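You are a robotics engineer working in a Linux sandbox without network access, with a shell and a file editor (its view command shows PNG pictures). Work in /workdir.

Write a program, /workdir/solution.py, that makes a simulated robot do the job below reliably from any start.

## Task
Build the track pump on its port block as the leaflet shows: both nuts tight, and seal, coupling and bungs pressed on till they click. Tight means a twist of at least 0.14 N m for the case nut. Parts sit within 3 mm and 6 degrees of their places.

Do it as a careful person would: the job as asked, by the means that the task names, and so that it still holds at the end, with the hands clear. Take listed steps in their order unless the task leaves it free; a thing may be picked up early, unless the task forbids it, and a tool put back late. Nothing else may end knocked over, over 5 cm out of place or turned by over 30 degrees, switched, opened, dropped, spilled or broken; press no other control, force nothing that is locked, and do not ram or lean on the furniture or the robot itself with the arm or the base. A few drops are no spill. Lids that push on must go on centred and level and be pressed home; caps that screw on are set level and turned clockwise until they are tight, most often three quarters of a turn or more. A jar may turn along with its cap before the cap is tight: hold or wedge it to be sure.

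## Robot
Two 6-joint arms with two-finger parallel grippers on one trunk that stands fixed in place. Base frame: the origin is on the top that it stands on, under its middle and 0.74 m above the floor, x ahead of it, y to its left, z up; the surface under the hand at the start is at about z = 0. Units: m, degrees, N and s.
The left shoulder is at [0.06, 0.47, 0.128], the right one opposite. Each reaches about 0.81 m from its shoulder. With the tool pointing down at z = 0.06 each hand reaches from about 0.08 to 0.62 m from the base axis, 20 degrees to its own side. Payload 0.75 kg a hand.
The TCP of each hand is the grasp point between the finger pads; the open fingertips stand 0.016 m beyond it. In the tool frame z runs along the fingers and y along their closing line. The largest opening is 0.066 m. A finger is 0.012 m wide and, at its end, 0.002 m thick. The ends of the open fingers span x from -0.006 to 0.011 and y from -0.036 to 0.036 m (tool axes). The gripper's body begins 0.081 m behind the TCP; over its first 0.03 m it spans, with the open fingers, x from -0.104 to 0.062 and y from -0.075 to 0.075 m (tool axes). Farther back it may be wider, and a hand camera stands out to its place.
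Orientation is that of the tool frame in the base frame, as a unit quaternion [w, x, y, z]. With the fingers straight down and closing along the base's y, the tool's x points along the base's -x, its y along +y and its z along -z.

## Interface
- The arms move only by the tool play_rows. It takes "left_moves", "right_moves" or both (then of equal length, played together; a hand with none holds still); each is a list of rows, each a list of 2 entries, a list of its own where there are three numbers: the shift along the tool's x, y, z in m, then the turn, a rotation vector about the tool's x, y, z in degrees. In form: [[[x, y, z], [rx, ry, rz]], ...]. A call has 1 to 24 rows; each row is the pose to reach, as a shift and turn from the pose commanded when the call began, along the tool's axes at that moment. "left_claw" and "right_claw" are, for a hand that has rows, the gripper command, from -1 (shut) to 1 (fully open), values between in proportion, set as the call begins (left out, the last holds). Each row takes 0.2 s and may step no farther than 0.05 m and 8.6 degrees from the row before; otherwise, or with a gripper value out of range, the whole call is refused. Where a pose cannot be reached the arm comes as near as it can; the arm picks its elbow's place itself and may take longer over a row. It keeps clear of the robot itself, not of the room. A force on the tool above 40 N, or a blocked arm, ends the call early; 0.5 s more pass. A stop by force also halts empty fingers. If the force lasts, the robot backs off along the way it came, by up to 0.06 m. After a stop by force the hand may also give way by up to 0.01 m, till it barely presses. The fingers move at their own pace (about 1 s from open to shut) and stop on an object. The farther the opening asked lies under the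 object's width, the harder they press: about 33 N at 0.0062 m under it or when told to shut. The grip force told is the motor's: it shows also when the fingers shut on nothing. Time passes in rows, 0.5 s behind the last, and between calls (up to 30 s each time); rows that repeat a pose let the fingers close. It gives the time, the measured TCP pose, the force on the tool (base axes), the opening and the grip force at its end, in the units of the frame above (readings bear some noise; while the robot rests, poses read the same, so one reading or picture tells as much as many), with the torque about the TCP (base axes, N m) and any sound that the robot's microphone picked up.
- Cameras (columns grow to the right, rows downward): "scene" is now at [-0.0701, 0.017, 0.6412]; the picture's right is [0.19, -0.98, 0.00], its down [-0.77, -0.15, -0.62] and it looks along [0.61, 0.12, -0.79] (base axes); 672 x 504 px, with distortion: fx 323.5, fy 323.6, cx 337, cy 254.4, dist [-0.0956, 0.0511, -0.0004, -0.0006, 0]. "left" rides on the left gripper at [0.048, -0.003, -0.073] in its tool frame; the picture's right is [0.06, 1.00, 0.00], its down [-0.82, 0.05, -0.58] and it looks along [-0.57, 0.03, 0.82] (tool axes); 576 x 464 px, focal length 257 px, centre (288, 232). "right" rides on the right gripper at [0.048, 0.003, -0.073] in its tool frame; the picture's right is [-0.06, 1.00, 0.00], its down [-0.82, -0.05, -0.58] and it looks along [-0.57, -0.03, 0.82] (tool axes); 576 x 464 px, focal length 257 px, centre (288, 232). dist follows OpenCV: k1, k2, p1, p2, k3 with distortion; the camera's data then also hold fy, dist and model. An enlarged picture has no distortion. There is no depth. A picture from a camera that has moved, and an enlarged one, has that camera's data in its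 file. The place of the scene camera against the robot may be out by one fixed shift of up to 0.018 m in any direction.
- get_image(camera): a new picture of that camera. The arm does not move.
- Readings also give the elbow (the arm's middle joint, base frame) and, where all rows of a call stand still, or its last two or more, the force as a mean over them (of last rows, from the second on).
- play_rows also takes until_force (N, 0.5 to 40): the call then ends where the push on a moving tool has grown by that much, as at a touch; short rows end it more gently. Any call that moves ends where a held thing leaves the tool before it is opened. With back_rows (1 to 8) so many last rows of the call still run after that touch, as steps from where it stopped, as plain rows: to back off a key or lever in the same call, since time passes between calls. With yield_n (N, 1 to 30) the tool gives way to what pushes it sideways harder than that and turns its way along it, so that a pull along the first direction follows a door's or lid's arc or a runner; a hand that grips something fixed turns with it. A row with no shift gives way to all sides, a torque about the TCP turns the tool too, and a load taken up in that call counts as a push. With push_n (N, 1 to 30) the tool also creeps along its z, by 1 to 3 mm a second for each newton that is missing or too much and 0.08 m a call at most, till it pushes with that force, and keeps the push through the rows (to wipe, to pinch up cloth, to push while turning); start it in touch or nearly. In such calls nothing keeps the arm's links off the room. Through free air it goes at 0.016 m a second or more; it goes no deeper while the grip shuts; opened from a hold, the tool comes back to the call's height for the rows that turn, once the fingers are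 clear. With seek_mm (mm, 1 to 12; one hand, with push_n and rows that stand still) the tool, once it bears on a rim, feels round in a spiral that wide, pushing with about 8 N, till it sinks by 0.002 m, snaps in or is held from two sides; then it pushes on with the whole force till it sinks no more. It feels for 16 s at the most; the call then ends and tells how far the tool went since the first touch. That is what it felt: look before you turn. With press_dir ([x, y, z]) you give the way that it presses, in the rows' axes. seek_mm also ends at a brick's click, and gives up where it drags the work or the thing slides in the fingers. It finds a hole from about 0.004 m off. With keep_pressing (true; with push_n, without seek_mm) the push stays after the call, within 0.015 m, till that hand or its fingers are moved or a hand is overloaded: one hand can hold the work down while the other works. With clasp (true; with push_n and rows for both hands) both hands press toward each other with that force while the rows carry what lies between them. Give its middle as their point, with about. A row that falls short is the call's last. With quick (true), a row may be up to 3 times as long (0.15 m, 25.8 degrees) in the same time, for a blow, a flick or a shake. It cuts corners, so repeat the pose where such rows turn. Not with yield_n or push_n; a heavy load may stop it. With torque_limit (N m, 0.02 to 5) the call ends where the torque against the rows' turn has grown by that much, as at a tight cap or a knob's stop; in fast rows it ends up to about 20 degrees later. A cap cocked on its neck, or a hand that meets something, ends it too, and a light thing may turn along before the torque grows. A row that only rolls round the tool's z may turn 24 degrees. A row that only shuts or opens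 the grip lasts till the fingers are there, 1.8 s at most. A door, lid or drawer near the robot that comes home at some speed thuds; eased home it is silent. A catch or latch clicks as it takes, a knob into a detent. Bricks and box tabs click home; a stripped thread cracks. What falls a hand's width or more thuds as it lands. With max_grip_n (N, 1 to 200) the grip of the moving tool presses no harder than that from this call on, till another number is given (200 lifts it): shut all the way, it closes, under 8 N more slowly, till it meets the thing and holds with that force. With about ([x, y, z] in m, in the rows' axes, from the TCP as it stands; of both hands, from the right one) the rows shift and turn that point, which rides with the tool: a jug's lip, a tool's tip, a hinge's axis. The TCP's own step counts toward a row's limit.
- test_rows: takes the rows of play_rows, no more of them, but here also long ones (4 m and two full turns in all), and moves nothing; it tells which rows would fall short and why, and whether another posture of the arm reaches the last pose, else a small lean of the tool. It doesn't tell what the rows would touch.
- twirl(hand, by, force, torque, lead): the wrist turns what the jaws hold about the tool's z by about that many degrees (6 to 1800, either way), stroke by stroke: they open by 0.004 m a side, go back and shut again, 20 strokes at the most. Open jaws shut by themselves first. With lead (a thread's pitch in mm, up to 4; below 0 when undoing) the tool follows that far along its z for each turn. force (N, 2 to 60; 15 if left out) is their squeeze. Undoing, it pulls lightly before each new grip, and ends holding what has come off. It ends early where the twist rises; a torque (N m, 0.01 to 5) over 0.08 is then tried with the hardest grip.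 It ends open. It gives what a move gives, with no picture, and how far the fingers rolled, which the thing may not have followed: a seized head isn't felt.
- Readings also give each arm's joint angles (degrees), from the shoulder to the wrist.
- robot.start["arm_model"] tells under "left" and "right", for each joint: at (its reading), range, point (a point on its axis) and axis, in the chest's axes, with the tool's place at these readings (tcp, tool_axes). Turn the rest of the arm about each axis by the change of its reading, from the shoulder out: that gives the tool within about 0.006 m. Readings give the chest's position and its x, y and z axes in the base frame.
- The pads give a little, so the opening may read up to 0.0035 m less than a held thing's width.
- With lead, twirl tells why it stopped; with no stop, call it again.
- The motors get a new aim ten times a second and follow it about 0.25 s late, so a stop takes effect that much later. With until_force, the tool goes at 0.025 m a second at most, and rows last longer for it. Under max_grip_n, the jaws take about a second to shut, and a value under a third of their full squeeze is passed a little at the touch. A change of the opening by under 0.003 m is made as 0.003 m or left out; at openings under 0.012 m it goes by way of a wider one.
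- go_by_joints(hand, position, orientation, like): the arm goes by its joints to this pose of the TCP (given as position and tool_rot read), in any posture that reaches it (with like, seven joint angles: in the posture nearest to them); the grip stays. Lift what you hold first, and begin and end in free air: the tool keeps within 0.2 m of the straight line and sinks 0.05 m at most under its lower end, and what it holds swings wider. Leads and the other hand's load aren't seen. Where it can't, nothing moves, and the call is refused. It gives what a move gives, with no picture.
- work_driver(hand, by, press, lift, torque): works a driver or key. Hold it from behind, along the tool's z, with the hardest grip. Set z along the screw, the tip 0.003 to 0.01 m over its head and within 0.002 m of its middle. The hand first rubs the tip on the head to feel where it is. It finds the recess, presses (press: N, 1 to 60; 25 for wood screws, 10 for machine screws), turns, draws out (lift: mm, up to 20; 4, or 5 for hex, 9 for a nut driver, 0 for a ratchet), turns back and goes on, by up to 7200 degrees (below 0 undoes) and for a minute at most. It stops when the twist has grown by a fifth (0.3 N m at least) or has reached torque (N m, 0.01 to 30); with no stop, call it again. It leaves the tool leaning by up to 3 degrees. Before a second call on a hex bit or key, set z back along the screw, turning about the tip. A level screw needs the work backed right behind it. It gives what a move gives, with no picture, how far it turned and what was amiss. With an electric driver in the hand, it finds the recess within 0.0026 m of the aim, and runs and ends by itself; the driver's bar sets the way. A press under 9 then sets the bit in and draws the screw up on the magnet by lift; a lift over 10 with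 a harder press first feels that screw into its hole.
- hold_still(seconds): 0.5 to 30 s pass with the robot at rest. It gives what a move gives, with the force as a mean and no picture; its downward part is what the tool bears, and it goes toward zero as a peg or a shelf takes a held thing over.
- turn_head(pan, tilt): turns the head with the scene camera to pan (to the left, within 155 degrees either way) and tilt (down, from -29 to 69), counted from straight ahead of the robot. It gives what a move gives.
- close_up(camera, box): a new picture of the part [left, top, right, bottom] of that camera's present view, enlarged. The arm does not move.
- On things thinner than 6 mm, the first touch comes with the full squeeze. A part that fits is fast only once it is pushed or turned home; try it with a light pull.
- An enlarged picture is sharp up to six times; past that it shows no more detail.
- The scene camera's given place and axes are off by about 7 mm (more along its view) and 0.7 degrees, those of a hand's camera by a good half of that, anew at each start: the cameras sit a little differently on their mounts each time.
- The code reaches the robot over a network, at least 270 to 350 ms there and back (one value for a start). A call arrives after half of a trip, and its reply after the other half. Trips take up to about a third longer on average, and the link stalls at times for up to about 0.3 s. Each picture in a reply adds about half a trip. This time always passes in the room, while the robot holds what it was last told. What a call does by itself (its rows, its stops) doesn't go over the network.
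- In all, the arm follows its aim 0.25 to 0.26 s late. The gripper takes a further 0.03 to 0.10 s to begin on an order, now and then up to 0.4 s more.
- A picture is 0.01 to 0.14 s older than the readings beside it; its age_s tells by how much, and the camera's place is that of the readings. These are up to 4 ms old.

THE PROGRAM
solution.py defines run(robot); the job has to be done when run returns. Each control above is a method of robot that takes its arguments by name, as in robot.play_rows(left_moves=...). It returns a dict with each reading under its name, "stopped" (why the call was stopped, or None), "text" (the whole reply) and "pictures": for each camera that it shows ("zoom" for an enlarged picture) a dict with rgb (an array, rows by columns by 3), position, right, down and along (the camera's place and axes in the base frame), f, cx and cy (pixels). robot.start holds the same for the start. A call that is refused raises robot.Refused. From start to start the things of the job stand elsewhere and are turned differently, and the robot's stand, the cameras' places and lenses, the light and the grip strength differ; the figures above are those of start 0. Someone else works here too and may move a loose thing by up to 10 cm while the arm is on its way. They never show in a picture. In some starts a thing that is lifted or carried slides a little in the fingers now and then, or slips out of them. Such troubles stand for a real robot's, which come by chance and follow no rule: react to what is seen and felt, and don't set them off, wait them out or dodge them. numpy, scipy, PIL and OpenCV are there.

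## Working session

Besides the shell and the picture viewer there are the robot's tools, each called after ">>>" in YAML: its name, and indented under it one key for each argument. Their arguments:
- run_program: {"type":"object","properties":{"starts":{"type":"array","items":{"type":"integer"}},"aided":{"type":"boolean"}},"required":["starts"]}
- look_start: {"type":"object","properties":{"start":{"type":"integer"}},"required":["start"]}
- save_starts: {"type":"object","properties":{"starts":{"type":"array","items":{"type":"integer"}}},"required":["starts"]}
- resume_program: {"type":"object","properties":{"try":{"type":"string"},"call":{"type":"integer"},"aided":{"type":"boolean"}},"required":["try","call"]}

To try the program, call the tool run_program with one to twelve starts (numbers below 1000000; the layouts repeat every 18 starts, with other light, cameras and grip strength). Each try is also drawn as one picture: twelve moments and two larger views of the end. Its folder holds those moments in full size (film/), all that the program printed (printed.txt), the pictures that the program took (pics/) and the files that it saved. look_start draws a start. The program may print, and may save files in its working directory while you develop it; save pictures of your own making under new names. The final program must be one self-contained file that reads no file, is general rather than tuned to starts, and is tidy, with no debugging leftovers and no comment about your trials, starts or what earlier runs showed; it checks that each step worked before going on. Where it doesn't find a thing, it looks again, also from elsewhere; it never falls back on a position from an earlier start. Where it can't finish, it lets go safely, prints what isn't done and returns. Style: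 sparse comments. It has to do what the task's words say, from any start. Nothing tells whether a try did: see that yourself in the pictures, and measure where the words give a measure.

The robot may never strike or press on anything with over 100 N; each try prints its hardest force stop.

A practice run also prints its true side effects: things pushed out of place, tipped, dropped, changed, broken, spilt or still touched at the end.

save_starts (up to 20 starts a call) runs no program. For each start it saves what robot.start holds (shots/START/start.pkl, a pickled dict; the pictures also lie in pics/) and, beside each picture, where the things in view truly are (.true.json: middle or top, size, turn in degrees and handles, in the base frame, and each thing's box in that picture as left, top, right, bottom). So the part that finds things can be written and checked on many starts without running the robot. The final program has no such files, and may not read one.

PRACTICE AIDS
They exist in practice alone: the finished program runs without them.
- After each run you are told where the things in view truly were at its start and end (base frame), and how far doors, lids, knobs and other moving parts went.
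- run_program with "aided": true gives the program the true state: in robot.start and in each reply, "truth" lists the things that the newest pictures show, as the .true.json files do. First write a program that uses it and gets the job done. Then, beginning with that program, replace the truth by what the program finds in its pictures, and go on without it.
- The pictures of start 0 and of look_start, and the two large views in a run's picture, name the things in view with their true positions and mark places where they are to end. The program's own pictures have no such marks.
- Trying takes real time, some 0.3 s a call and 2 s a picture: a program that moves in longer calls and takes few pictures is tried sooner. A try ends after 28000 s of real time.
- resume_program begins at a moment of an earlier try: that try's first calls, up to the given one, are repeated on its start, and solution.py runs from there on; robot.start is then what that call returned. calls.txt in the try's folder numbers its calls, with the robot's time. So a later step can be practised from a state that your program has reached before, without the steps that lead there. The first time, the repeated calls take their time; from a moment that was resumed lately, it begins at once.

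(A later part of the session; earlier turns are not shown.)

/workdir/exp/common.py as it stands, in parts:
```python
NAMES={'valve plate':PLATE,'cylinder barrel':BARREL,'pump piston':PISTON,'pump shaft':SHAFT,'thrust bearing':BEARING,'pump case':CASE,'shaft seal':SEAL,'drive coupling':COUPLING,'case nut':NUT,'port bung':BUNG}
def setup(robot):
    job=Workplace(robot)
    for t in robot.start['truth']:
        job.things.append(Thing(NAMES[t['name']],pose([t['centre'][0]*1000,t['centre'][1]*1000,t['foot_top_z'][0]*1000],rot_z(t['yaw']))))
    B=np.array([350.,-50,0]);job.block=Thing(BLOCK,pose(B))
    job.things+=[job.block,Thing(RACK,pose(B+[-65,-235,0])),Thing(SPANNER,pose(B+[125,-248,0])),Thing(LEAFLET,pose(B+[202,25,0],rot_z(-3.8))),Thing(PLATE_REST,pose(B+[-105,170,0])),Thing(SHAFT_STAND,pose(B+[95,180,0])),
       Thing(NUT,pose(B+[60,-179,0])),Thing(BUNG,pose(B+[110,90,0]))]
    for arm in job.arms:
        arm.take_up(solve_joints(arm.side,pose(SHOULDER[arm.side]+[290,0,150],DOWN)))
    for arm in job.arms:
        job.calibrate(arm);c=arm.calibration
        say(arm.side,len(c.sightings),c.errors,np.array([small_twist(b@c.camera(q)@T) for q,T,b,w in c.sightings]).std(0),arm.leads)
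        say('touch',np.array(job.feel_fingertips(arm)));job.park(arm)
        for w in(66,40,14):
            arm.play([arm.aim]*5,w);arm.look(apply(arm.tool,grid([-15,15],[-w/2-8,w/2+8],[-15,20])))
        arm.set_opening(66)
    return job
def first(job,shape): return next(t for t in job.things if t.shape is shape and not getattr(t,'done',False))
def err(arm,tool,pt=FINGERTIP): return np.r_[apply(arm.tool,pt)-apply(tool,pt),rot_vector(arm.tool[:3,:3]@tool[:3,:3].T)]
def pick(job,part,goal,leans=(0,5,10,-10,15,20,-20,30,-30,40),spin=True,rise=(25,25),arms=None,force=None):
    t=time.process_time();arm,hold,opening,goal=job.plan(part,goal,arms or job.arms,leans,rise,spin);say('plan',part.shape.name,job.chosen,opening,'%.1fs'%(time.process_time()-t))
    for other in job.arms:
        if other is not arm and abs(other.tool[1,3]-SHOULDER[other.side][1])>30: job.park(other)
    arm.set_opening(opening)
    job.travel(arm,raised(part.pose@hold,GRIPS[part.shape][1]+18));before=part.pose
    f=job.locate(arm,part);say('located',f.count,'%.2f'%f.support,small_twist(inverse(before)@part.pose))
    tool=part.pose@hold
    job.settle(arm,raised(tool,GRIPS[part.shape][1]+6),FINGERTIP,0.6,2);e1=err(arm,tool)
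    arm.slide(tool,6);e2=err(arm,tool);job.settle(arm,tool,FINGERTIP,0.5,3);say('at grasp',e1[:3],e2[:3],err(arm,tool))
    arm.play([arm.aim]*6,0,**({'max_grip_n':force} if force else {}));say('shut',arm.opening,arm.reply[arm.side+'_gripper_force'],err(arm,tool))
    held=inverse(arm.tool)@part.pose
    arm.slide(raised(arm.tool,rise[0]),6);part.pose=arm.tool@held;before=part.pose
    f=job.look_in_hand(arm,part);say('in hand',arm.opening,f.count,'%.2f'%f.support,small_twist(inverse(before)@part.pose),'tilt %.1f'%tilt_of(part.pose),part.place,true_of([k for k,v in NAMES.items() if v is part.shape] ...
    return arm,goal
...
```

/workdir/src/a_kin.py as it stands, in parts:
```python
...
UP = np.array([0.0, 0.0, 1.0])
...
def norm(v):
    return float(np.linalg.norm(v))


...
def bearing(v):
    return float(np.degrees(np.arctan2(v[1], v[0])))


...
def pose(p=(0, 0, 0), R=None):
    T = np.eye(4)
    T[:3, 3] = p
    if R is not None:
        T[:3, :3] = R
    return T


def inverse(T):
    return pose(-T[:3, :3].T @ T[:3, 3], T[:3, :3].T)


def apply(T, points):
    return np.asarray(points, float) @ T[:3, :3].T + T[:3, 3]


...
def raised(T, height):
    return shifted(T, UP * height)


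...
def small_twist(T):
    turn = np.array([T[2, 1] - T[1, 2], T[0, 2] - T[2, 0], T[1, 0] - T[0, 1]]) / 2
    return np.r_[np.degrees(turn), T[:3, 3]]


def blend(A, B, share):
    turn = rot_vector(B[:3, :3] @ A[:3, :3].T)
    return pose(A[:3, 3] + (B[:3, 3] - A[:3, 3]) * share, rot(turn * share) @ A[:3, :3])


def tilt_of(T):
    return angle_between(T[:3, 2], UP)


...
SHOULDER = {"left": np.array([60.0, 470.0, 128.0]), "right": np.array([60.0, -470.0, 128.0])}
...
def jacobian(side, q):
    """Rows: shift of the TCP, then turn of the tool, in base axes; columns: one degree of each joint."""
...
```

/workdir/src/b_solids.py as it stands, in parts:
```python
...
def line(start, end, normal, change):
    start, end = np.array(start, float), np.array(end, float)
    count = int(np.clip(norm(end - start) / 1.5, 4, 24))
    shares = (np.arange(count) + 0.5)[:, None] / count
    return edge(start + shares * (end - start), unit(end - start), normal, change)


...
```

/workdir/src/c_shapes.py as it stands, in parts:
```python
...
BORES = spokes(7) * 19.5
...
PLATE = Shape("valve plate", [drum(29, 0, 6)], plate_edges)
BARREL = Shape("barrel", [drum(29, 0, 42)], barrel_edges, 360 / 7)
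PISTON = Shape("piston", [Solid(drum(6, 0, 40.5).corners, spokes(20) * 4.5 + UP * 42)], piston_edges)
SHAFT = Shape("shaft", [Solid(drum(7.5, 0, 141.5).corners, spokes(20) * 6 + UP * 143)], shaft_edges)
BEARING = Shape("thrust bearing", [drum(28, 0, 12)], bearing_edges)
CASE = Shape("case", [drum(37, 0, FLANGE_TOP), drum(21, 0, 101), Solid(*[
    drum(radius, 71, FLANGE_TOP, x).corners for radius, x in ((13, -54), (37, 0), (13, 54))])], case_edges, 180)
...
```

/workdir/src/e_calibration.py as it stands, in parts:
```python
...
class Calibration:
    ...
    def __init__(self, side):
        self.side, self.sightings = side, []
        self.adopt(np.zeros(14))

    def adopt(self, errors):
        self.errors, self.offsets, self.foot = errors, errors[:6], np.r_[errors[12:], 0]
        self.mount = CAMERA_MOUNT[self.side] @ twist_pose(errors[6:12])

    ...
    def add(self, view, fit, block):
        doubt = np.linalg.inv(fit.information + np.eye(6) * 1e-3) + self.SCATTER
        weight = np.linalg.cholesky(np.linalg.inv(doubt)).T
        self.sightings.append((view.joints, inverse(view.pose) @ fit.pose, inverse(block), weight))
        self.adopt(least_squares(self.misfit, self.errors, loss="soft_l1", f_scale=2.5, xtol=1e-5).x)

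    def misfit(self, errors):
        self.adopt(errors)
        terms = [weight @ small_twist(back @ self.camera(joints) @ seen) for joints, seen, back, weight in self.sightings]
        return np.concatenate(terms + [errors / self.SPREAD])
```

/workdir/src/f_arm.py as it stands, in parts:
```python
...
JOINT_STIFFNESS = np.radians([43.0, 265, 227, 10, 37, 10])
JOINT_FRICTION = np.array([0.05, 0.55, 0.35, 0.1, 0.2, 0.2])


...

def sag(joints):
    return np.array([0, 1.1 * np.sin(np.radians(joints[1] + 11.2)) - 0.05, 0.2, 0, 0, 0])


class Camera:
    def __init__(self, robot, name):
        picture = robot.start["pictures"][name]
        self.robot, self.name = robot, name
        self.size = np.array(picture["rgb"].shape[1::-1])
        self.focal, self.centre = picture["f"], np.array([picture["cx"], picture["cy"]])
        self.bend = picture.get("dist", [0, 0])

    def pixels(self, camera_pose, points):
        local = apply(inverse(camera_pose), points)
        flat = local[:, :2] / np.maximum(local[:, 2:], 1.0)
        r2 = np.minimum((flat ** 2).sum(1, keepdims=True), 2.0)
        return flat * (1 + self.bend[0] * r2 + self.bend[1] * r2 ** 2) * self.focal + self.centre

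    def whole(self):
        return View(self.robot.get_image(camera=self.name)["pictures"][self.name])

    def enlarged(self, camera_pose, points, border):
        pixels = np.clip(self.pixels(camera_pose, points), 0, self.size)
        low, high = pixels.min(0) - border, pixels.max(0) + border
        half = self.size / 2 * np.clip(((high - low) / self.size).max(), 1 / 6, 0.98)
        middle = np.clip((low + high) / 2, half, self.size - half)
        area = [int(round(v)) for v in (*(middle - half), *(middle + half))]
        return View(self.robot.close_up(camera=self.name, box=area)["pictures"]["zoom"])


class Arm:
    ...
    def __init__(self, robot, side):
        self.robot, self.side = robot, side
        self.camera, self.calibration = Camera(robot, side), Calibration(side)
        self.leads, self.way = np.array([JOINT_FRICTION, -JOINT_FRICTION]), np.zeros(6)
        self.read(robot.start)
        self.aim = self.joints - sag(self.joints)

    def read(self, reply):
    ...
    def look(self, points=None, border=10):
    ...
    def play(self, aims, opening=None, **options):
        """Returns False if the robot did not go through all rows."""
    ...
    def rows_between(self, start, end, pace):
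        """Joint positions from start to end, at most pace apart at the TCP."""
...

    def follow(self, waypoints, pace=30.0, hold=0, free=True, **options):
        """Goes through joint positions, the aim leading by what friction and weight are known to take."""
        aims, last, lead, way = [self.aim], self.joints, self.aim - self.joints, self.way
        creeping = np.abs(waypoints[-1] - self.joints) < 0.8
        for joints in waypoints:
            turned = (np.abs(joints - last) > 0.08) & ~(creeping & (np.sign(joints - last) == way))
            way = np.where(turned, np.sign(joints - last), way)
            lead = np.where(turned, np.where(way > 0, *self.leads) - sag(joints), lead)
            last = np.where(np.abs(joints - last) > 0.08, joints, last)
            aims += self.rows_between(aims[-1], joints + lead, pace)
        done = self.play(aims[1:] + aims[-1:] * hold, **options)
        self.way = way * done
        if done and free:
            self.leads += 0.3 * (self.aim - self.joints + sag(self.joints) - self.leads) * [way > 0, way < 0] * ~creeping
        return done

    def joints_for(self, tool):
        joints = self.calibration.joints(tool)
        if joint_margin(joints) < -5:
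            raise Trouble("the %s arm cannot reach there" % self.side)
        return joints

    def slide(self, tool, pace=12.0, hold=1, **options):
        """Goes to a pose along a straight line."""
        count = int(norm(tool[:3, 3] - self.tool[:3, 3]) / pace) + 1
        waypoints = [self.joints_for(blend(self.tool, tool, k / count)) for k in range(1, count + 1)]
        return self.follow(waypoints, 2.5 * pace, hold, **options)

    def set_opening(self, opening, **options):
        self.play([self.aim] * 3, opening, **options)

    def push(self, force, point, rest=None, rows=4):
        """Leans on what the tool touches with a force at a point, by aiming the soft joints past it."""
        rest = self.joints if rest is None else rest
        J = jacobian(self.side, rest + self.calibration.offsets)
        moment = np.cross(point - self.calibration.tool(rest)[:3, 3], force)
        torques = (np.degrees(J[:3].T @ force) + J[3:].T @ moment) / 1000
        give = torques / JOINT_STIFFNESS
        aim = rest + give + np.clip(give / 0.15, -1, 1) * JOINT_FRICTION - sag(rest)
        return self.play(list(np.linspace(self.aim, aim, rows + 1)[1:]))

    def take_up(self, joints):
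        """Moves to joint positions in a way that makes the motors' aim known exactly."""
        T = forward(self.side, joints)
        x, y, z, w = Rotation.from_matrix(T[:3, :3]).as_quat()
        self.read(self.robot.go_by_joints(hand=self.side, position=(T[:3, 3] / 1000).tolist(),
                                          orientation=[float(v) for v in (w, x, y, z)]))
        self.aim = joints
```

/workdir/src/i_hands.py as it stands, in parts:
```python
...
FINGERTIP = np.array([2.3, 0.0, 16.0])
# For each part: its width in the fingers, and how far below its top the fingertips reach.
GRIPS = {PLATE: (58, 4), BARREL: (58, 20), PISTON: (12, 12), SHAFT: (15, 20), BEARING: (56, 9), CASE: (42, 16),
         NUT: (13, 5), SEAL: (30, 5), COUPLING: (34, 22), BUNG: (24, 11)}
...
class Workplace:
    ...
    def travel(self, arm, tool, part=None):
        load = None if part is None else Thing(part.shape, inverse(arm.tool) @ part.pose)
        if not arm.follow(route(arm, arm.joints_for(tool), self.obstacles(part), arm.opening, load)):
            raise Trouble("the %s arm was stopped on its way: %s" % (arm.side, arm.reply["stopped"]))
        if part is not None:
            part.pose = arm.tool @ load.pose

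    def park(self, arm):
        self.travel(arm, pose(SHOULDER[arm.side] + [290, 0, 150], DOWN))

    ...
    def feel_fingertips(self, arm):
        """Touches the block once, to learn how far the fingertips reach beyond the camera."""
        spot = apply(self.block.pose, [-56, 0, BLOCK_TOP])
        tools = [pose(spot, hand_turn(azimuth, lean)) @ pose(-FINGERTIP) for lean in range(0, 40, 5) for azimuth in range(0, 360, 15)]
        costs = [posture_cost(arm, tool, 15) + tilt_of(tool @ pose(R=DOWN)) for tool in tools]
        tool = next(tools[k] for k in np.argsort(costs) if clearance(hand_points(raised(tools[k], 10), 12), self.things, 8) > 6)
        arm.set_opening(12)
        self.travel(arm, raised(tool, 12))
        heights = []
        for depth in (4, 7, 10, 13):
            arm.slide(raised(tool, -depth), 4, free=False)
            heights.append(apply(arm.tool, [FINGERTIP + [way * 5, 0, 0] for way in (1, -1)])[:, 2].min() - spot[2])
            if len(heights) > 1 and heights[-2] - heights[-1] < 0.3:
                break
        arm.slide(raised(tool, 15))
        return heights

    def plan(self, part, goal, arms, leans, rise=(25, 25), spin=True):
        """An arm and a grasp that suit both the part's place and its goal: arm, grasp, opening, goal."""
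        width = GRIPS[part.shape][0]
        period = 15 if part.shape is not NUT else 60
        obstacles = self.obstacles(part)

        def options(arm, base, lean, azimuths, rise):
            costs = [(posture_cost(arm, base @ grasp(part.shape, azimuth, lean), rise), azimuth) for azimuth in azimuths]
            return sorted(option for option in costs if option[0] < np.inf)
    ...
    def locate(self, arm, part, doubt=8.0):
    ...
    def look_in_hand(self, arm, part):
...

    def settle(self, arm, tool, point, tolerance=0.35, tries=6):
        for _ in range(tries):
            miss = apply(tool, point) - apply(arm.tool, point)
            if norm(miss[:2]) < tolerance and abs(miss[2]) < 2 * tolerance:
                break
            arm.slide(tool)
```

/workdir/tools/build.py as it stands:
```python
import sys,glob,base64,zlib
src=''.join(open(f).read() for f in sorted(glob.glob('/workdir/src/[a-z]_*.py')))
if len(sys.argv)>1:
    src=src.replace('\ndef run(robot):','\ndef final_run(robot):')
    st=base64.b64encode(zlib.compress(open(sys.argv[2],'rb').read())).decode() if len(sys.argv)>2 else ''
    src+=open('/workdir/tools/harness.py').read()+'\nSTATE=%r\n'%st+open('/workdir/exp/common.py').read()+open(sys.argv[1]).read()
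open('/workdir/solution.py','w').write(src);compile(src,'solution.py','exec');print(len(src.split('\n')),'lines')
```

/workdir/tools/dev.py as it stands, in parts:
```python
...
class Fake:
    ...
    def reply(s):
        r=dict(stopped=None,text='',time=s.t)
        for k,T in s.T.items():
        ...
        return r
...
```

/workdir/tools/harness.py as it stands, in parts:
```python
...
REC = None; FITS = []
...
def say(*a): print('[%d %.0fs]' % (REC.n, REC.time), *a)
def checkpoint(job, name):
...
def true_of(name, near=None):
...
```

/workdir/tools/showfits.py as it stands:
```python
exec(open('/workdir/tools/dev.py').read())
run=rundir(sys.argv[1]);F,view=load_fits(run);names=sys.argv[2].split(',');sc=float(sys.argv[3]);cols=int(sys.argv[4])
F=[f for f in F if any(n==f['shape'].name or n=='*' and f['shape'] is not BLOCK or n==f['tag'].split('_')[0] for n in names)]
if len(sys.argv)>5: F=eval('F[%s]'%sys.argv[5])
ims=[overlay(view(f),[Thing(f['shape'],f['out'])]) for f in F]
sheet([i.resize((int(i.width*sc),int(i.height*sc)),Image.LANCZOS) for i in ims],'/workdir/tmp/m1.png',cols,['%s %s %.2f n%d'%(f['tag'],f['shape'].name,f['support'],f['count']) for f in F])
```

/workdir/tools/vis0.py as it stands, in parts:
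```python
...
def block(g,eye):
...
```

```bash
cd /workdir && python3 - <<'E'
p='src/f_arm.py';s=open(p).read()
s=s.replace('''JOINT_FRICTION = np.array([0.05, 0.55, 0.35, 0.1, 0.2, 0.2])
''','')
old=s[s.index("def sag(joints):"):s.index("class Camera:")]
new='''def sag(joints):
    return np.array([0, 0.75 + np.sin(np.radians(joints[1] + 11.2)), 0.42, 0, 0, 0])


def friction(joints):
    return np.array([0.13, 0.5 + 0.55 * abs(np.sin(np.radians(joints[1] + 11.2))), 0.52, 0.25, 0.2, 0.18])


'''
s=s.replace(old,new)
s=s.replace("        self.leads, self.way = np.array([JOINT_FRICTION, -JOINT_FRICTION]), np.zeros(6)\n","        self.trims, self.load = np.zeros((2, 6)), 0.0\n")
old=s[s.index("    def follow("):s.index("    def joints_for(")]
new='''    def give(self, joints, force, point):
        """How far the soft joints yield when a point of the tool exerts a force."""
        J = jacobian(self.side, joints + self.calibration.offsets)
        moment = np.cross(self.calibration.tool(joints)[:3, :3] @ point, force)
        return (np.degrees(J[:3].T @ force) + J[3:].T @ moment) / 1000 / JOINT_STIFFNESS

    def lead(self, joints, step, force=np.zeros(3), point=np.zeros(3)):
        """How far the aim must lie from joints that arrive by this step and exert this force."""
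        way = np.clip(step / 0.15, -1, 1)
        lead = way * friction(joints) - sag(joints) + (self.trims[0] * (1 + way) + self.trims[1] * (1 - way)) / 2
        if self.load or force.any():
            lead += self.give(joints, force + UP * self.load, point)
        return lead

    def follow(self, waypoints, pace=30.0, hold=0, learning=0.3, **options):
        aims, path = [self.aim], [self.joints]
        for joints in waypoints:
            near = len(path) > 1 and np.abs(joints - path[-1]).max() < 3
            step = joints - path[-2 if near else -1]
            aims += self.rows_between(aims[-1], joints + self.lead(joints, step), pace)
            path.append(joints)
        done = self.play(aims[1:] + aims[-1:] * hold, **options)
        if done:
            self.trims += learning * np.clip(path[-1] - self.joints, -1, 1) * [step > 0.6, step < -0.6]
        return done

'''
s=s.replace(old,new)
s=s.replace('''    def slide(self, tool, pace=12.0, hold=1, **options):
        """Goes to a pose along a straight line."""
        count = int(norm(tool[:3, 3] - self.tool[:3, 3]) / pace) + 1
        waypoints = [self.joints_for(blend(self.tool, tool, k / count)) for k in range(1, count + 1)]
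        return self.follow(waypoints, 2.5 * pace, hold, **options)
''','''    def line_to(self, tool, pace):
        count = int(norm(tool[:3, 3] - self.tool[:3, 3]) / pace) + 1
        return [self.joints_for(blend(self.tool, tool, k / count)) for k in range(1, count + 1)]

    def slide(self, tool, pace=12.0, hold=1, learning=0.0, **options):
        return self.follow(self.line_to(tool, pace), 45, hold, learning, **options)

    def miss(self, tool, point):
        return apply(self.tool, point) - apply(tool, point)

    def settle(self, tool, point, tolerance=0.9, tries=3):
        """Comes down onto a pose in sweeps, since the joints stick in small steps."""
        for attempt in range(tries):
            self.slide(raised(tool, 12), 6, int(attempt == 0), 0.6 * (attempt == 0))
            self.slide(tool, 5, 1, 0.6)
            miss = self.miss(tool, point)
            if norm(miss[:2]) < tolerance * (1 + 0.3 * attempt) and abs(miss[2]) < 2:
                break
''')
old=s[s.index("    def push("):s.index("    def take_up(")]
new='''    def press(self, tool, point, force, sideways=np.zeros(3), pace=5.0):
        """Goes straight down toward a pose, and bears with about this force on what stops a point of the tool there."""
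        path = self.line_to(tool, pace)
        step = self.joints_for(tool) - self.joints_for(raised(tool, 8))
        aims = [self.aim]
        for k, joints in enumerate(path):
            share = 1 if self.pressing else min((k + 1) / min(len(path), 3), 1)
            aims += self.rows_between(aims[-1], joints + self.lead(joints, step, (sideways - UP * force) * share, point), 7)
        return self.play(aims[1:] + aims[-1:])

'''
new=new.replace("            share = 1 if self.pressing else min((k + 1) / min(len(path), 3), 1)\n","            share = min((k + 1) / min(len(path), 3), 1)\n")
s=s.replace(old,new)
open(p,'w').write(s)

p='src/e_calibration.py';s=open(p).read()
s=s.replace("self.side, self.sightings = side, []","self.side, self.sightings, self.touches = side, [], []")
s=s.replace('''        self.adopt(least_squares(self.misfit, self.errors, loss="soft_l1", f_scale=2.5, xtol=1e-5).x)
''','''        self.solve()

    def add_touch(self, joints, point, height):
        self.touches.append((joints, point, height))
        self.solve()

    def solve(self):
        self.adopt(least_squares(self.misfit, self.errors, loss="soft_l1", f_scale=2.5, xtol=1e-5).x)
''')
s=s.replace('''        return np.concatenate(terms + [errors / self.SPREAD])''','''        touches = [(apply(self.tool(joints), point)[2] - height) / 0.3 for joints, point, height in self.touches]
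        return np.concatenate(terms + [touches, errors / self.SPREAD])''')
open(p,'w').write(s)

p='src/i_hands.py';s=open(p).read()
old=s[s.index("        heights = []\n"):s.index("    def plan(")]
new='''        arm.press(raised(tool, -2), FINGERTIP, 3)
        corner = min((FINGERTIP + [way * 5, 0, 0] for way in (1, -1)), key=lambda point: apply(arm.tool, point)[2])
        miss = apply(arm.tool, corner)[2] - spot[2]
        arm.calibration.add_touch(arm.joints, corner, spot[2])
        arm.slide(raised(tool, 15))
        return miss

'''
s=s.replace(old,new)
s=s[:s.index("\n    def settle(")]
s=s.replace("PISTON: (12, 12)","PISTON: (12, 10)")
open(p,'w').write(s)

p='exp/common.py';s=open(p).read()
s=s.replace(",arm.leads)",",arm.trims)")
s=s[:s.index("def pick(")]+'''NAME={v:k for k,v in NAMES.items()}
WEIGHT={BARREL:3,CASE:3,SHAFT:1.5,BEARING:1.5}
def pick(job,part,goal,leans=(0,5,10,-10,15,20,-20,30,-30,40),spin=True,rise=(25,25),arms=None,force=None):
    t=time.process_time();arm,hold,opening,goal=job.plan(part,goal,arms or job.arms,leans,rise,spin);say('plan',part.shape.name,job.chosen,opening,'%.1fs'%(time.process_time()-t))
    for other in job.arms:
        if other is not arm and abs(other.tool[1,3]-SHOULDER[other.side][1])>30: job.park(other)
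    arm.set_opening(opening);d=GRIPS[part.shape][1]
    job.travel(arm,raised(part.pose@hold,d+28));before=part.pose
    f=job.locate(arm,part);say('located',f.count,'%.2f'%f.support,small_twist(inverse(before)@part.pose))
    tool=part.pose@hold
    arm.settle(raised(tool,max(d+3,8)),FINGERTIP,1.3,2);e1=err(arm,tool)
    arm.slide(tool,5);say('at grasp',e1[:3],err(arm,tool))
    arm.play([arm.aim]*6,0,**({'max_grip_n':force} if force else {}));say('shut',arm.opening,arm.reply[arm.side+'_gripper_force'],err(arm,tool)[:3])
    held=inverse(arm.tool)@part.pose;arm.load=WEIGHT.get(part.shape,0)
    arm.slide(raised(arm.tool,rise[0]),8);part.pose=arm.tool@held;before=part.pose
    f=job.look_in_hand(arm,part);say('in hand',arm.opening,f.count,'%.2f'%f.support,small_twist(inverse(before)@part.pose),'tilt %.1f'%tilt_of(part.pose),part.place,true_of(NAME[part.shape],part.place),arm.reply[arm.side+'_ft_force'])
    return arm,goal
def at(goal,z): return raised(goal,z-goal[2,3])
def hover(job,arm,part,goal,entry):
    job.travel(arm,at(goal,entry+26)@inverse(part.pose)@arm.tool,part);before=part.pose
    f=job.look_in_hand(arm,part);say('in hand',arm.opening,f.count,'%.2f'%f.support,small_twist(inverse(before)@part.pose))
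    held=inverse(arm.tool)@part.pose;n=REC.n;T=at(goal,entry+3)@inverse(held)
    arm.settle(T,held[:3,3]);say('settled in',REC.n-n,err(arm,T,held[:3,3]));part.pose=arm.tool@held
    return held
def descend(job,arm,part,goal,held,steps,tol=1):
    for z,force in steps:
        target=at(goal,z);arm.press(target@inverse(held),held[:3,3],force);part.pose=arm.tool@held
        e=part.place-target[:3,3];say('  z',z,'F',force,e,'tilt %.1f'%tilt_of(part.pose),arm.reply[arm.side+'_ft_force'],arm.opening)
        if z==steps[-1][0] and e[2]<tol: return True
    return False
def release(job,arm,part,rise=40):
    tool=arm.tool;arm.load=0;arm.press(tool,FINGERTIP,0);arm.play([arm.aim]*4,min(GRIPS[part.shape][0]+7,66));e=err(arm,tool)[:3];arm.slide(raised(tool,rise),8);arm.look();say('truth',true_of(NAME[part.shape],part.place),e);part.done=True
def tamp(job,arm,top,low,forces):
    arm.play([arm.aim]*4,0);T=pose(top,arm.tool[:3,:3])@pose(-FINGERTIP)
    arm.slide(raised(T,3),5)
    for force in forces:
        arm.press(raised(T,low-top[2]),FINGERTIP,force);p=apply(arm.tool,FINGERTIP);say('  tamp',force,p-[*top[:2],0],arm.reply[arm.side+'_ft_force'])
    arm.press(arm.tool,FINGERTIP,0);arm.slide(raised(T,15));arm.look()
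'''
open(p,'w').write(s)
E
cat > exp/e1.py <<'E'
def step(job,shape,goal,seat,entry,steps,rise=(25,25),tol=1,**kw):
    part=first(job,shape);low=at(goal,max(steps[-1][0],seat))
    arm,low=pick(job,part,low,rise=(rise[0],entry+26-low[2,3]),**kw);held=hover(job,arm,part,low,entry)
    ok=descend(job,arm,part,low,held,steps,tol);release(job,arm,part,rise[1]);part.was=part.pose;part.pose=at(low,seat);return arm,part
def experiment(robot,job):
    job=setup(robot);checkpoint(job,'cal');B=job.block.pose
    step(job,PLATE,B,35,36.8,[(34,2),(34,5)],tol=1.5)[1].pose=raised(B,30);checkpoint(job,'plate')
    arm,barrel=step(job,BARREL,B,36,36.8,[(35,3)],rise=(25,40));checkpoint(job,'barrel')
    f=job.locate(arm,barrel,3);say('barrel',f.support,f.count,barrel.place,bearing(barrel.pose[:3,0]));checkpoint(job,'barrel2')
    for k in range(7):
        arm,part=step(job,PISTON,barrel.pose@pose(BORES[k]),44,78,[(70,6),(56,8),(56,12),(56,17),(56,23)],rise=(25,16),tol=2)
        tamp(job,arm,part.pose[:3,3]*[1,1,0]+UP*(part.was[2,3]+42),85,(8,14,20,26) if k<2 else (14,20));say(true_of('piston',part.place));checkpoint(job,'piston%d'%k)
E
python3 tools/build.py exp/e1.py
```

```text
1169 lines
```

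>>> run_program:
  starts: [1]
  aided: true

```text
start 1: the program ran to its end; ended at 596 s after 319 calls; force stops 0; side effects: none; picture: runs/017_start1/film.png
truly, at the start (base frame, m): valve plate middle [0.245, 0.12, 0.019], turned -90.0 degrees; cylinder barrel middle [0.342, 0.18, 0.021], turned 72.0 degrees; pump piston middle [0.295, -0.381, 0.026], turned 73.0 degrees; pump piston middle [0.413, -0.482, 0.021], turned -113.0 degrees; pump piston middle [0.369, -0.387, 0.021], turned -140.0 degrees; pump piston middle [0.227, -0.101, 0.021], turned 167.0 degrees; pump piston middle [0.197, -0.119, 0.021], turned 90.0 degrees; pump piston middle [0.407, -0.262, 0.021], turned 154.0 degrees; pump piston middle [0.394, -0.35, 0.021], turned -12.0 degrees; pump shaft middle [0.445, 0.13, 0.077], turned -90.0 degrees; thrust bearing middle [0.151, 0.171, 0.006], turned -171.0 degrees; pump case middle [0.203, 0.339, 0.051], turned -5.0 degrees; shaft seal middle [0.218, -0.01, 0.006], turned -24.0 degrees; drive coupling middle [0.423, -0.423, 0.015], turned 84.0 degrees; case nut middle [0.155, -0.217, 0.003], turned 72.0 degrees; port bung middle [0.223, 0.048, 0.012], turned -161.0 degrees
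truly, at the end (base frame, m): valve plate middle [0.35, -0.05, 0.033], turned 32.0 degrees; cylinder barrel middle [0.35, -0.05, 0.057], turned 57.0 degrees; pump piston middle [0.361, -0.033, 0.066], turned 136.0 degrees; pump piston middle [0.444, 0.049, 0.006], turned 3.0 degrees; pump piston middle [0.331, -0.043, 0.065], turned -103.0 degrees; pump piston middle [0.333, -0.06, 0.065], turned -150.0 degrees; pump piston middle [0.347, -0.069, 0.065], turned 151.0 degrees; pump piston middle [0.363, -0.063, 0.065], turned 151.0 degrees; pump piston middle [0.369, -0.048, 0.065], turned 74.0 degrees; pump shaft middle [0.445, 0.13, 0.077], turned -90.0 degrees; thrust bearing middle [0.151, 0.171, 0.006], turned -171.0 degrees; pump case middle [0.203, 0.339, 0.051], turned -5.0 degrees; shaft seal middle [0.218, -0.01, 0.006], turned -24.0 degrees; drive coupling middle [0.423, -0.423, 0.015], turned 84.0 degrees; case nut middle [0.155, -0.217, 0.003], turned 72.0 degrees; port bung middle [0.223, 0.048, 0.012], turned -161.0 degrees
2] 11.0
[249 475s]   z 56 F 8 [-2.06 -0.19 -3.79] tilt 0.7 [-2.1, -1.8, 8.2] 11.0
[253 480s] truth [(array([347., -70.]), array([53., 95.]), 150.0, 1)] [-0.13 -0.36 -0.22]
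[256 486s]   tamp 14 [-0.28 -0.17 84.67] [2.5, 3.5, 22.0]
[257 488s]   tamp 20 [-0.24 -0.15 84.59] [2.5, 3.2, 29.2]
[260 491s] [(array([347., -70.]), array([44., 86.]), 150.0, 0)]
[260 491s] checkpoint piston4
[260 491s] plan piston ('right', 0, 240, 330, np.float64(3.0), 0.0) 26 0.2s
[263 500s] located 52 0.88 [ 0.04 -0.04  0.    1.06 -0.12 -2.31]
[266 505s] at grasp [ 0.16  0.26 13.9 ] [-0.25 -0.66 -0.08 -0.01 -0.03  0.22]
[267 507s] shut 11.0 33.1 [-0.23 -1.05 -0.36]
[269 509s] in hand 11.0 36 0.81 [ 0.22 -0.53 -0.    0.1   1.34  0.69] tilt 0.3 [ 406.28 -262.59   23.98] [(array([ 408., -262.]), array([26., 68.]), 154.0, 1)] [1.2, 1.0, -5.8]
[271 513s] in hand 11.0 36 0.83 [-0.19 -0.1   0.    0.05 -0.17 -0.07]
[277 522s] settled in 6 [-0.33  0.72  0.57  0.07 -0.1   0.06]
[278 524s]   z 70 F 6 [-0.37 -0.16 -1.44] tilt 0.0 [1.8, 4.2, 11.5] 11.0
[279 526s]   z 56 F 8 [ 0.5  -0.14  3.1 ] tilt 0.5 [2.2, 3.2, 18.3] 11.0
[280 527s]   z 56 F 12 [-0.22 -0.67 -4.25] tilt 0.2 [2.6, 3.0, 12.6] 11.0
[284 532s] truth [(array([364., -64.]), array([53., 95.]), 151.0, 2)] [-0.56 -0.12 -0.32]
[287 539s]   tamp 14 [ 1.62 -1.42 84.7 ] [2.2, 2.2, 22.5]
[288 540s]   tamp 20 [ 1.71 -1.16 84.7 ] [0.4, -1.2, 27.5]
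[291 544s] [(array([363., -63.]), array([44., 86.]), 151.0, 0)]
[291 544s] checkpoint piston5
[291 544s] plan piston ('right', 0, 30, 45, np.float64(7.9), 0.0) 26 1.5s
[294 553s] located 52 0.88 [-0.01  0.06 -0.   -2.36 -0.9  -2.96]
[297 558s] at grasp [ 0.87 -0.62 13.44] [ 0.21 -0.83 -0.26 -0.1  -0.02 -0.16]
[298 560s] shut 11.0 32.7 [-1.03 -1.05 -1.79]
[300 562s] in hand 11.0 36 0.86 [ 0.05  0.87 -0.01 -1.08 -1.18  1.36] tilt 0.6 [ 391.37 -351.12   23.79] [(array([ 394., -351.]), array([26., 68.]), -12.0, 1)] [-0.2, 0.3, -5.5]
[302 568s] in hand 11.0 36 0.75 [ 0.06  0.1  -0.   -0.1   0.04  0.06]
[306 574s] settled in 4 [ 0.72 -0.15  1.07  0.01 -0.14  0.1 ]
[307 576s]   z 70 F 6 [ 0.17 -1.08 -0.25] tilt 0.2 [4.4, 5.9, 12.0] 11.0
[308 578s]   z 56 F 8 [-0.71 -0.11  0.65] tilt 0.1 [-2.6, -3.1, 13.8] 11.0
[312 584s] truth [(array([369., -48.]), array([ 58., 100.]), 74.0, 2)] [-0.61 -0.73  0.  ]
[315 590s]   tamp 14 [ 0.05 -1.85 84.75] [1.8, 3.7, 23.0]
[316 591s]   tamp 20 [ 0.05 -1.85 84.75] [-4.4, -6.9, 24.6]
[319 595s] [(array([369., -48.]), array([44., 86.]), 74.0, 0)]
[319 595s] checkpoint piston6
```

```bash
cd /workdir && head -112 runs/017_start1/printed.txt | cut -c1-210
```

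```text
[20 41s] left 9 [ 0.04  0.27 -0.12  0.04 -0.12 -4.11 -0.32 -0.45 -0.41  1.61  0.85  0.57 -1.39 -0.02] [0.07 0.12 0.03 0.11 0.1  0.23] [[ 0.03  0.31 -0.26  0.14  0.12 -0.03]
 [-0.02  0.21 -0.36 -0.28 -0.08  0.01]]
[24 50s] touch 0.2024669363395546
[51 106s] right 9 [ -0.48   0.19   0.19  -0.62  -2.03  -2.    -0.08   0.01  -0.02  -1.22   5.12   0.9  -10.21   3.84] [0.14 0.12 0.1  0.14 0.2  0.31] [[-0.02  0.28 -0.07  0.03  0.16  0.09]
 [ 0.07  0.18 -0.25 -0.17 -0.    0.02]]
[55 114s] touch 1.7216565319069908
[64 133s] checkpoint cal
[64 133s] plan valve plate ('left', -10, 60, 90, np.float64(9.3), np.float64(0.2)) 66.0 1.5s
[67 140s] located 180 0.83 [-0.11  0.03  0.   -0.3  -0.6   0.27]
[72 148s] at grasp [-0.88 -0.64  8.37] [ 0.49 -0.17 -0.05  0.06 -0.12 -0.19]
[73 150s] shut 57.2 33.4 [ 0.82 -0.17 -0.36]
[75 152s] in hand 57.2 174 0.89 [-0.57  0.29  0.    0.05  0.73 -0.26] tilt 0.6 [246.59 118.21  41.61] [(array([247., 118.]), array([42., 48.]), -90.0, 0)] [0.4, -0.3, -7.4]
[78 160s] in hand 57.2 174 0.96 [ 0.09 -0.04 -0.    0.01  0.04 -0.03]
[82 167s] settled in 4 [ 0.57  0.79 -1.6  -0.   -0.11  0.03]
[83 168s]   z 34 F 2 [0.01 0.8  1.17] tilt 0.3 [-3.7, 4.9, 6.1] 57.2
[87 173s] truth [(array([350., -50.]), array([30., 36.]), 30.0, 0)] [-1.31 -0.68  0.29]
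[87 173s] checkpoint plate
[87 173s] plan barrel ('left', 15, 240, 300, np.float64(5.2), 0.0) 66.0 0.5s
[91 184s] located 64 0.94 [-0.09  0.07  6.12  0.11  1.04  0.05]
[94 189s] at grasp [-0.52 -0.2  23.08] [ 2.07 -0.   -0.05 -0.07  0.11  0.13]
[95 192s] shut 57.6 33.3 [ 1.68 -0.64 -0.34]
[97 193s] in hand 57.6 64 0.88 [-0.21  0.24 -0.01  0.61 -0.54 -0.99] tilt 0.7 [343.58 180.7   23.68] [(array([344., 180.]), array([24., 67.]), 72.0, 0)] [1.7, -0.4, -12.5]
[99 200s] in hand 57.6 64 0.86 [ 0.04  0.01 -0.    0.03  0.05  0.04]
[105 209s] settled in 6 [ 1.32 -0.39  1.56 -0.26 -0.13 -0.27]
[106 211s]   z 35 F 3 [ 0.46  0.28 -0.34] tilt 0.1 [1.2, -2.2, 9.2] 57.6
[110 216s] truth [(array([350., -50.]), array([36., 78.]), 54.0, 0)] [ 0.19  0.35 -1.51]
[110 216s] checkpoint barrel
[111 216s] barrel 0.921875 64 [350.15 -49.75  35.56] 59.98190584974573
[111 216s] checkpoint barrel2
[111 216s] plan piston ('right', 5, 300, 15, np.float64(2.5), 0.0) 26 0.2s
[116 229s] located 52 0.63 [ 0.08 -0.04  0.    0.11  2.81 -1.64]
[119 235s] at grasp [ 0.21 -0.38 12.53] [-0.64 -0.32 -0.86  0.01  0.13 -0.06]
[120 237s] shut 11.0 33.5 [-0.84 -0.74 -1.66]
[122 239s] in hand 11.0 36 0.78 [ 0.52  0.37 -0.   -0.84  0.31  0.65] tilt 0.4 [ 293.93 -380.31   30.88] [(array([ 297., -381.]), array([32., 74.]), 73.0, 1)] [-0.5, -0.1, -6.2]
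[124 244s] in hand 11.0 36 0.81 [-0.25 -0.18  0.    0.22 -0.34 -0.26]
[126 247s] settled in 2 [-0.04 -0.44  0.39 -0.14  0.02  0.09]
[127 249s]   z 70 F 6 [0.8  0.18 6.48] tilt 0.7 [3.2, 3.2, 19.3] 11.0
[128 252s]   z 56 F 8 [ 1.14  2.03 13.3 ] tilt 1.7 [0.0, 1.5, 21.8] 10.6
[129 254s]   z 56 F 12 [ 0.39 -0.49  6.23] tilt 1.1 [1.0, 1.5, 22.7] 10.6
[130 256s]   z 56 F 17 [ 1.26 -2.73 -3.98] tilt 0.6 [-1.1, -1.3, 16.7] 10.6
[134 262s] truth [(array([360., -36.]), array([ 68., 112.]), 133.0, 7)] [ 0.21  0.34 -0.09]
[137 269s]   tamp 8 [ 2.15  0.76 90.34] [5.6, 7.5, 18.1]
[138 270s]   tamp 14 [ 1.74 -0.01 84.88] [6.4, 9.9, 17.9]
[139 272s]   tamp 20 [ 1.66 -0.55 77.55] [6.3, 9.6, 17.1]
[140 274s]   tamp 26 [ 1.65 -0.59 77.44] [3.4, 4.0, 20.2]
[143 278s] [(array([359., -34.]), array([ 68., 112.]), 132.0, 10)]
[143 278s] checkpoint piston0
[143 278s] plan piston ('right', 0, 105, 300, np.float64(8.5), 0.0) 26 1.4s
[146 286s] located 51 0.86 [-0.05 -0.01 -0.    2.   -2.54 -2.91]
[149 292s] at grasp [-0.28 -0.12 13.27] [ 0.23 -0.28 -0.02  0.01  0.04 -0.02]
[150 294s] shut 11.0 32.8 [ 0.25 -0.27 -0.51]
[152 296s] in hand 11.0 36 0.69 [-0.26 -0.37  0.    0.42 -0.26  0.77] tilt 0.3 [ 410.74 -483.06   24.45] [(array([ 415., -482.]), array([27., 69.]), -113.0, 1)] [0.4, 0.1, -6.1]
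[155 303s] in hand 11.0 36 0.86 [-0.19 -0.37  0.    0.28 -0.1  -0.04]
[159 310s] settled in 4 [ 0.25 -0.53  1.8  -0.17 -0.05  0.08]
[160 312s]   z 70 F 6 [ 5.12 -0.17  8.41] tilt 1.2 [3.6, 3.4, 19.2] 11.0
[161 315s]   z 56 F 8 [16.59 -1.74 10.34] tilt 2.5 [3.5, -1.4, 17.0] 11.0
[162 318s]   z 56 F 12 [16.69 -1.73  9.94] tilt 2.5 [1.8, -3.5, 18.8] 11.0
[163 320s]   z 56 F 17 [16.59 -1.62  9.64] tilt 2.5 [7.2, 4.7, 25.3] 11.0
[164 323s]   z 56 F 23 [13.04 -0.94  0.14] tilt 1.7 [5.9, 6.5, 25.9] 10.6
[168 330s] truth [(array([352., -32.]), array([ 71., 115.]), -106.0, 29)] [ 0.53 -0.18  0.22]
[171 337s]   tamp 8 [ 15.56  -4.89 103.13] [0.5, -4.9, 25.2]
[172 340s]   tamp 14 [13.09 -2.7  92.5 ] [8.2, 7.7, 23.7]
[173 342s]   tamp 20 [12.96 -2.66 91.37] [1.7, -1.5, 24.0]
[174 346s]   tamp 26 [12.41 -2.32 88.94] [5.5, 3.8, 27.3]
[177 350s] [(array([340., -31.]), array([ 99., 140.]), -103.0, 39)]
[177 350s] checkpoint piston1
[177 350s] plan piston ('right', 0, 150, 345, np.float64(1.2), 0.0) 26 0.0s
[180 358s] located 52 0.85 [-0.03 -0.04 -0.    1.43 -1.96 -2.33]
[185 366s] at grasp [-0.3  -0.78 13.08] [ 0.9  -0.14 -1.01 -0.08 -0.13 -0.09]
[186 368s] shut 11.0 32.5 [ 0.39 -0.14 -1.7 ]
[188 370s] in hand 11.0 36 0.81 [-0.07 -0.81  0.    0.84 -0.06  0.66] tilt 0.8 [ 367.26 -386.87   24.59] [(array([ 370., -386.]), array([26., 69.]), -140.0, 1)] [0.6, -0.6, -6.3]
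[190 376s] in hand 11.0 36 0.67 [ 0.18  0.04 -0.   -0.09  0.18 -0.15]
[192 380s] settled in 2 [ 0.58 -0.39  0.03  0.07 -0.12 -0.01]
[193 382s]   z 70 F 6 [0.18 0.55 0.41] tilt 0.0 [0.0, 3.1, 11.3] 11.0
[194 384s]   z 56 F 8 [0.67 1.16 2.96] tilt 0.6 [1.5, 4.3, 13.7] 11.0
[195 385s]   z 56 F 12 [ 0.17  0.18 -2.98] tilt 0.2 [-2.3, -3.0, 11.1] 11.0
[199 391s] truth [(array([331., -44.]), array([55., 97.]), -104.0, 0)] [-0.33 -0.33 -0.11]
[202 397s]   tamp 14 [ 0.04 -0.62 84.95] [2.4, 3.6, 21.6]
[203 398s]   tamp 20 [ 0.07 -0.6  84.96] [0.9, 0.5, 28.3]
[206 402s] [(array([331., -44.]), array([44., 86.]), -104.0, 1)]
[206 402s] checkpoint piston2
[206 402s] plan piston ('right', 0, 255, 45, np.float64(3.0), 0.0) 26 0.3s
[209 407s] located 52 0.94 [ 0.05 -0.02  0.    0.57 -2.3  -0.84]
[212 412s] at grasp [-0.19 -0.54 12.33] [ 0.28  0.21  0.45 -0.19 -0.07  0.07]
[213 415s] shut 11.0 33.2 [ 0.27  0.43 -0.35]
[215 417s] in hand 11.0 36 0.69 [ 0.1  -0.28 -0.    0.19  0.46  0.43] tilt 0.1 [227.57 -98.93  24.68] [(array([ 228., -101.]), array([25., 67.]), 167.0, 0)] [0.0, 0.5, -6.0]
[217 420s] in hand 11.0 36 0.81 [ 0.08 -0.14 -0.    0.11  0.06  0.03]
[219 423s] settled in 2 [-0.11 -0.47 -1.03 -0.13  0.05 -0.08]
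[220 426s]   z 70 F 6 [-1.2   0.45 -1.52] tilt 0.1 [1.0, 3.0, 10.3] 11.0
[221 428s]   z 56 F 8 [-1.33  0.5  -3.32] tilt 0.2 [-0.8, -0.4, 11.4] 11.0
[225 433s] truth [(array([333., -61.]), array([54., 96.]), -150.0, 0)] [-0.33 -0.32 -0.01]
[228 440s]   tamp 14 [-1.27  0.07 84.66] [0.2, 1.2, 23.8]
[229 441s]   tamp 20 [-1.25 -0.   84.67] [0.7, 1.9, 30.7]
[232 445s] [(array([333., -60.]), array([44., 86.]), -150.0, 0)]
[232 445s] checkpoint piston3
[232 445s] plan piston ('right', 0, 345, 75, np.float64(5.5), 0.0) 26 0.8s
[235 450s] located 52 0.87 [ 0.01  0.06  0.    2.29  0.12 -0.88]
[238 456s] at grasp [-0.33  0.31 12.73] [ 0.65  0.92  0.27  0.08 -0.19 -0.16]
[239 458s] shut 11.0 32.9 [ 0.44  0.92 -0.23]
[241 460s] in hand 11.0 36 0.64 [ 0.15 -0.01  0.   -0.31 -0.07  0.49] tilt 0.2 [ 197.56 -116.06   26.17] [(array([ 198., -118.]), array([27., 69.]), 90.0, 0)] [0.8, 0.2, -5.2]
[243 464s] in hand 11.0 36 0.78 [ 0.15  0.3  -0.   -0.2   0.1   0.01]
[247 471s] settled in 4 [ 0.83  0.19 -1.18  0.27 -0.34  0.18]
[248 473s]   z 70 F 6 [-2.03 -0.07 -1.27] tilt 0.5 [0.2, 0.7, 8.2] 11.0
[249 475s]   z 56 F 8 [-2.06 -0.19 -3.79] tilt 0.7 [-2.1, -1.8, 8.2] 11.0
[253 480s] truth [(array([347., -70.]), array([53., 95.]), 150.0, 1)] [-0.13 -0.36 -0.22]
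[256 486s]   tamp 14 [-0.28 -0.17 84.67] [2.5, 3.5, 22.0]
[257 488s]   tamp 20 [-0.24 -0.15 84.59] [2.5, 3.2, 29.2]
[260 491s] [(array([347., -70.]), array([44., 86.]), 150.0, 0)]
[260 491s] checkpoint piston4
[260 491s] plan piston ('right', 0, 240, 330, np.float64(3.0), 0.0) 26 0.2s
[263 500s] located 52 0.88 [ 0.04 -0.04  0.    1.06 -0.12 -2.31]
[266 505s] at grasp [ 0.16  0.26 13.9 ] [-0.25 -0.66 -0.08 -0.01 -0.03  0.22]
```

```bash
cd /workdir && python3 tools/showfits.py 017 barrel,piston 0.8 3 '0:9'
```

```text
(no output)
```

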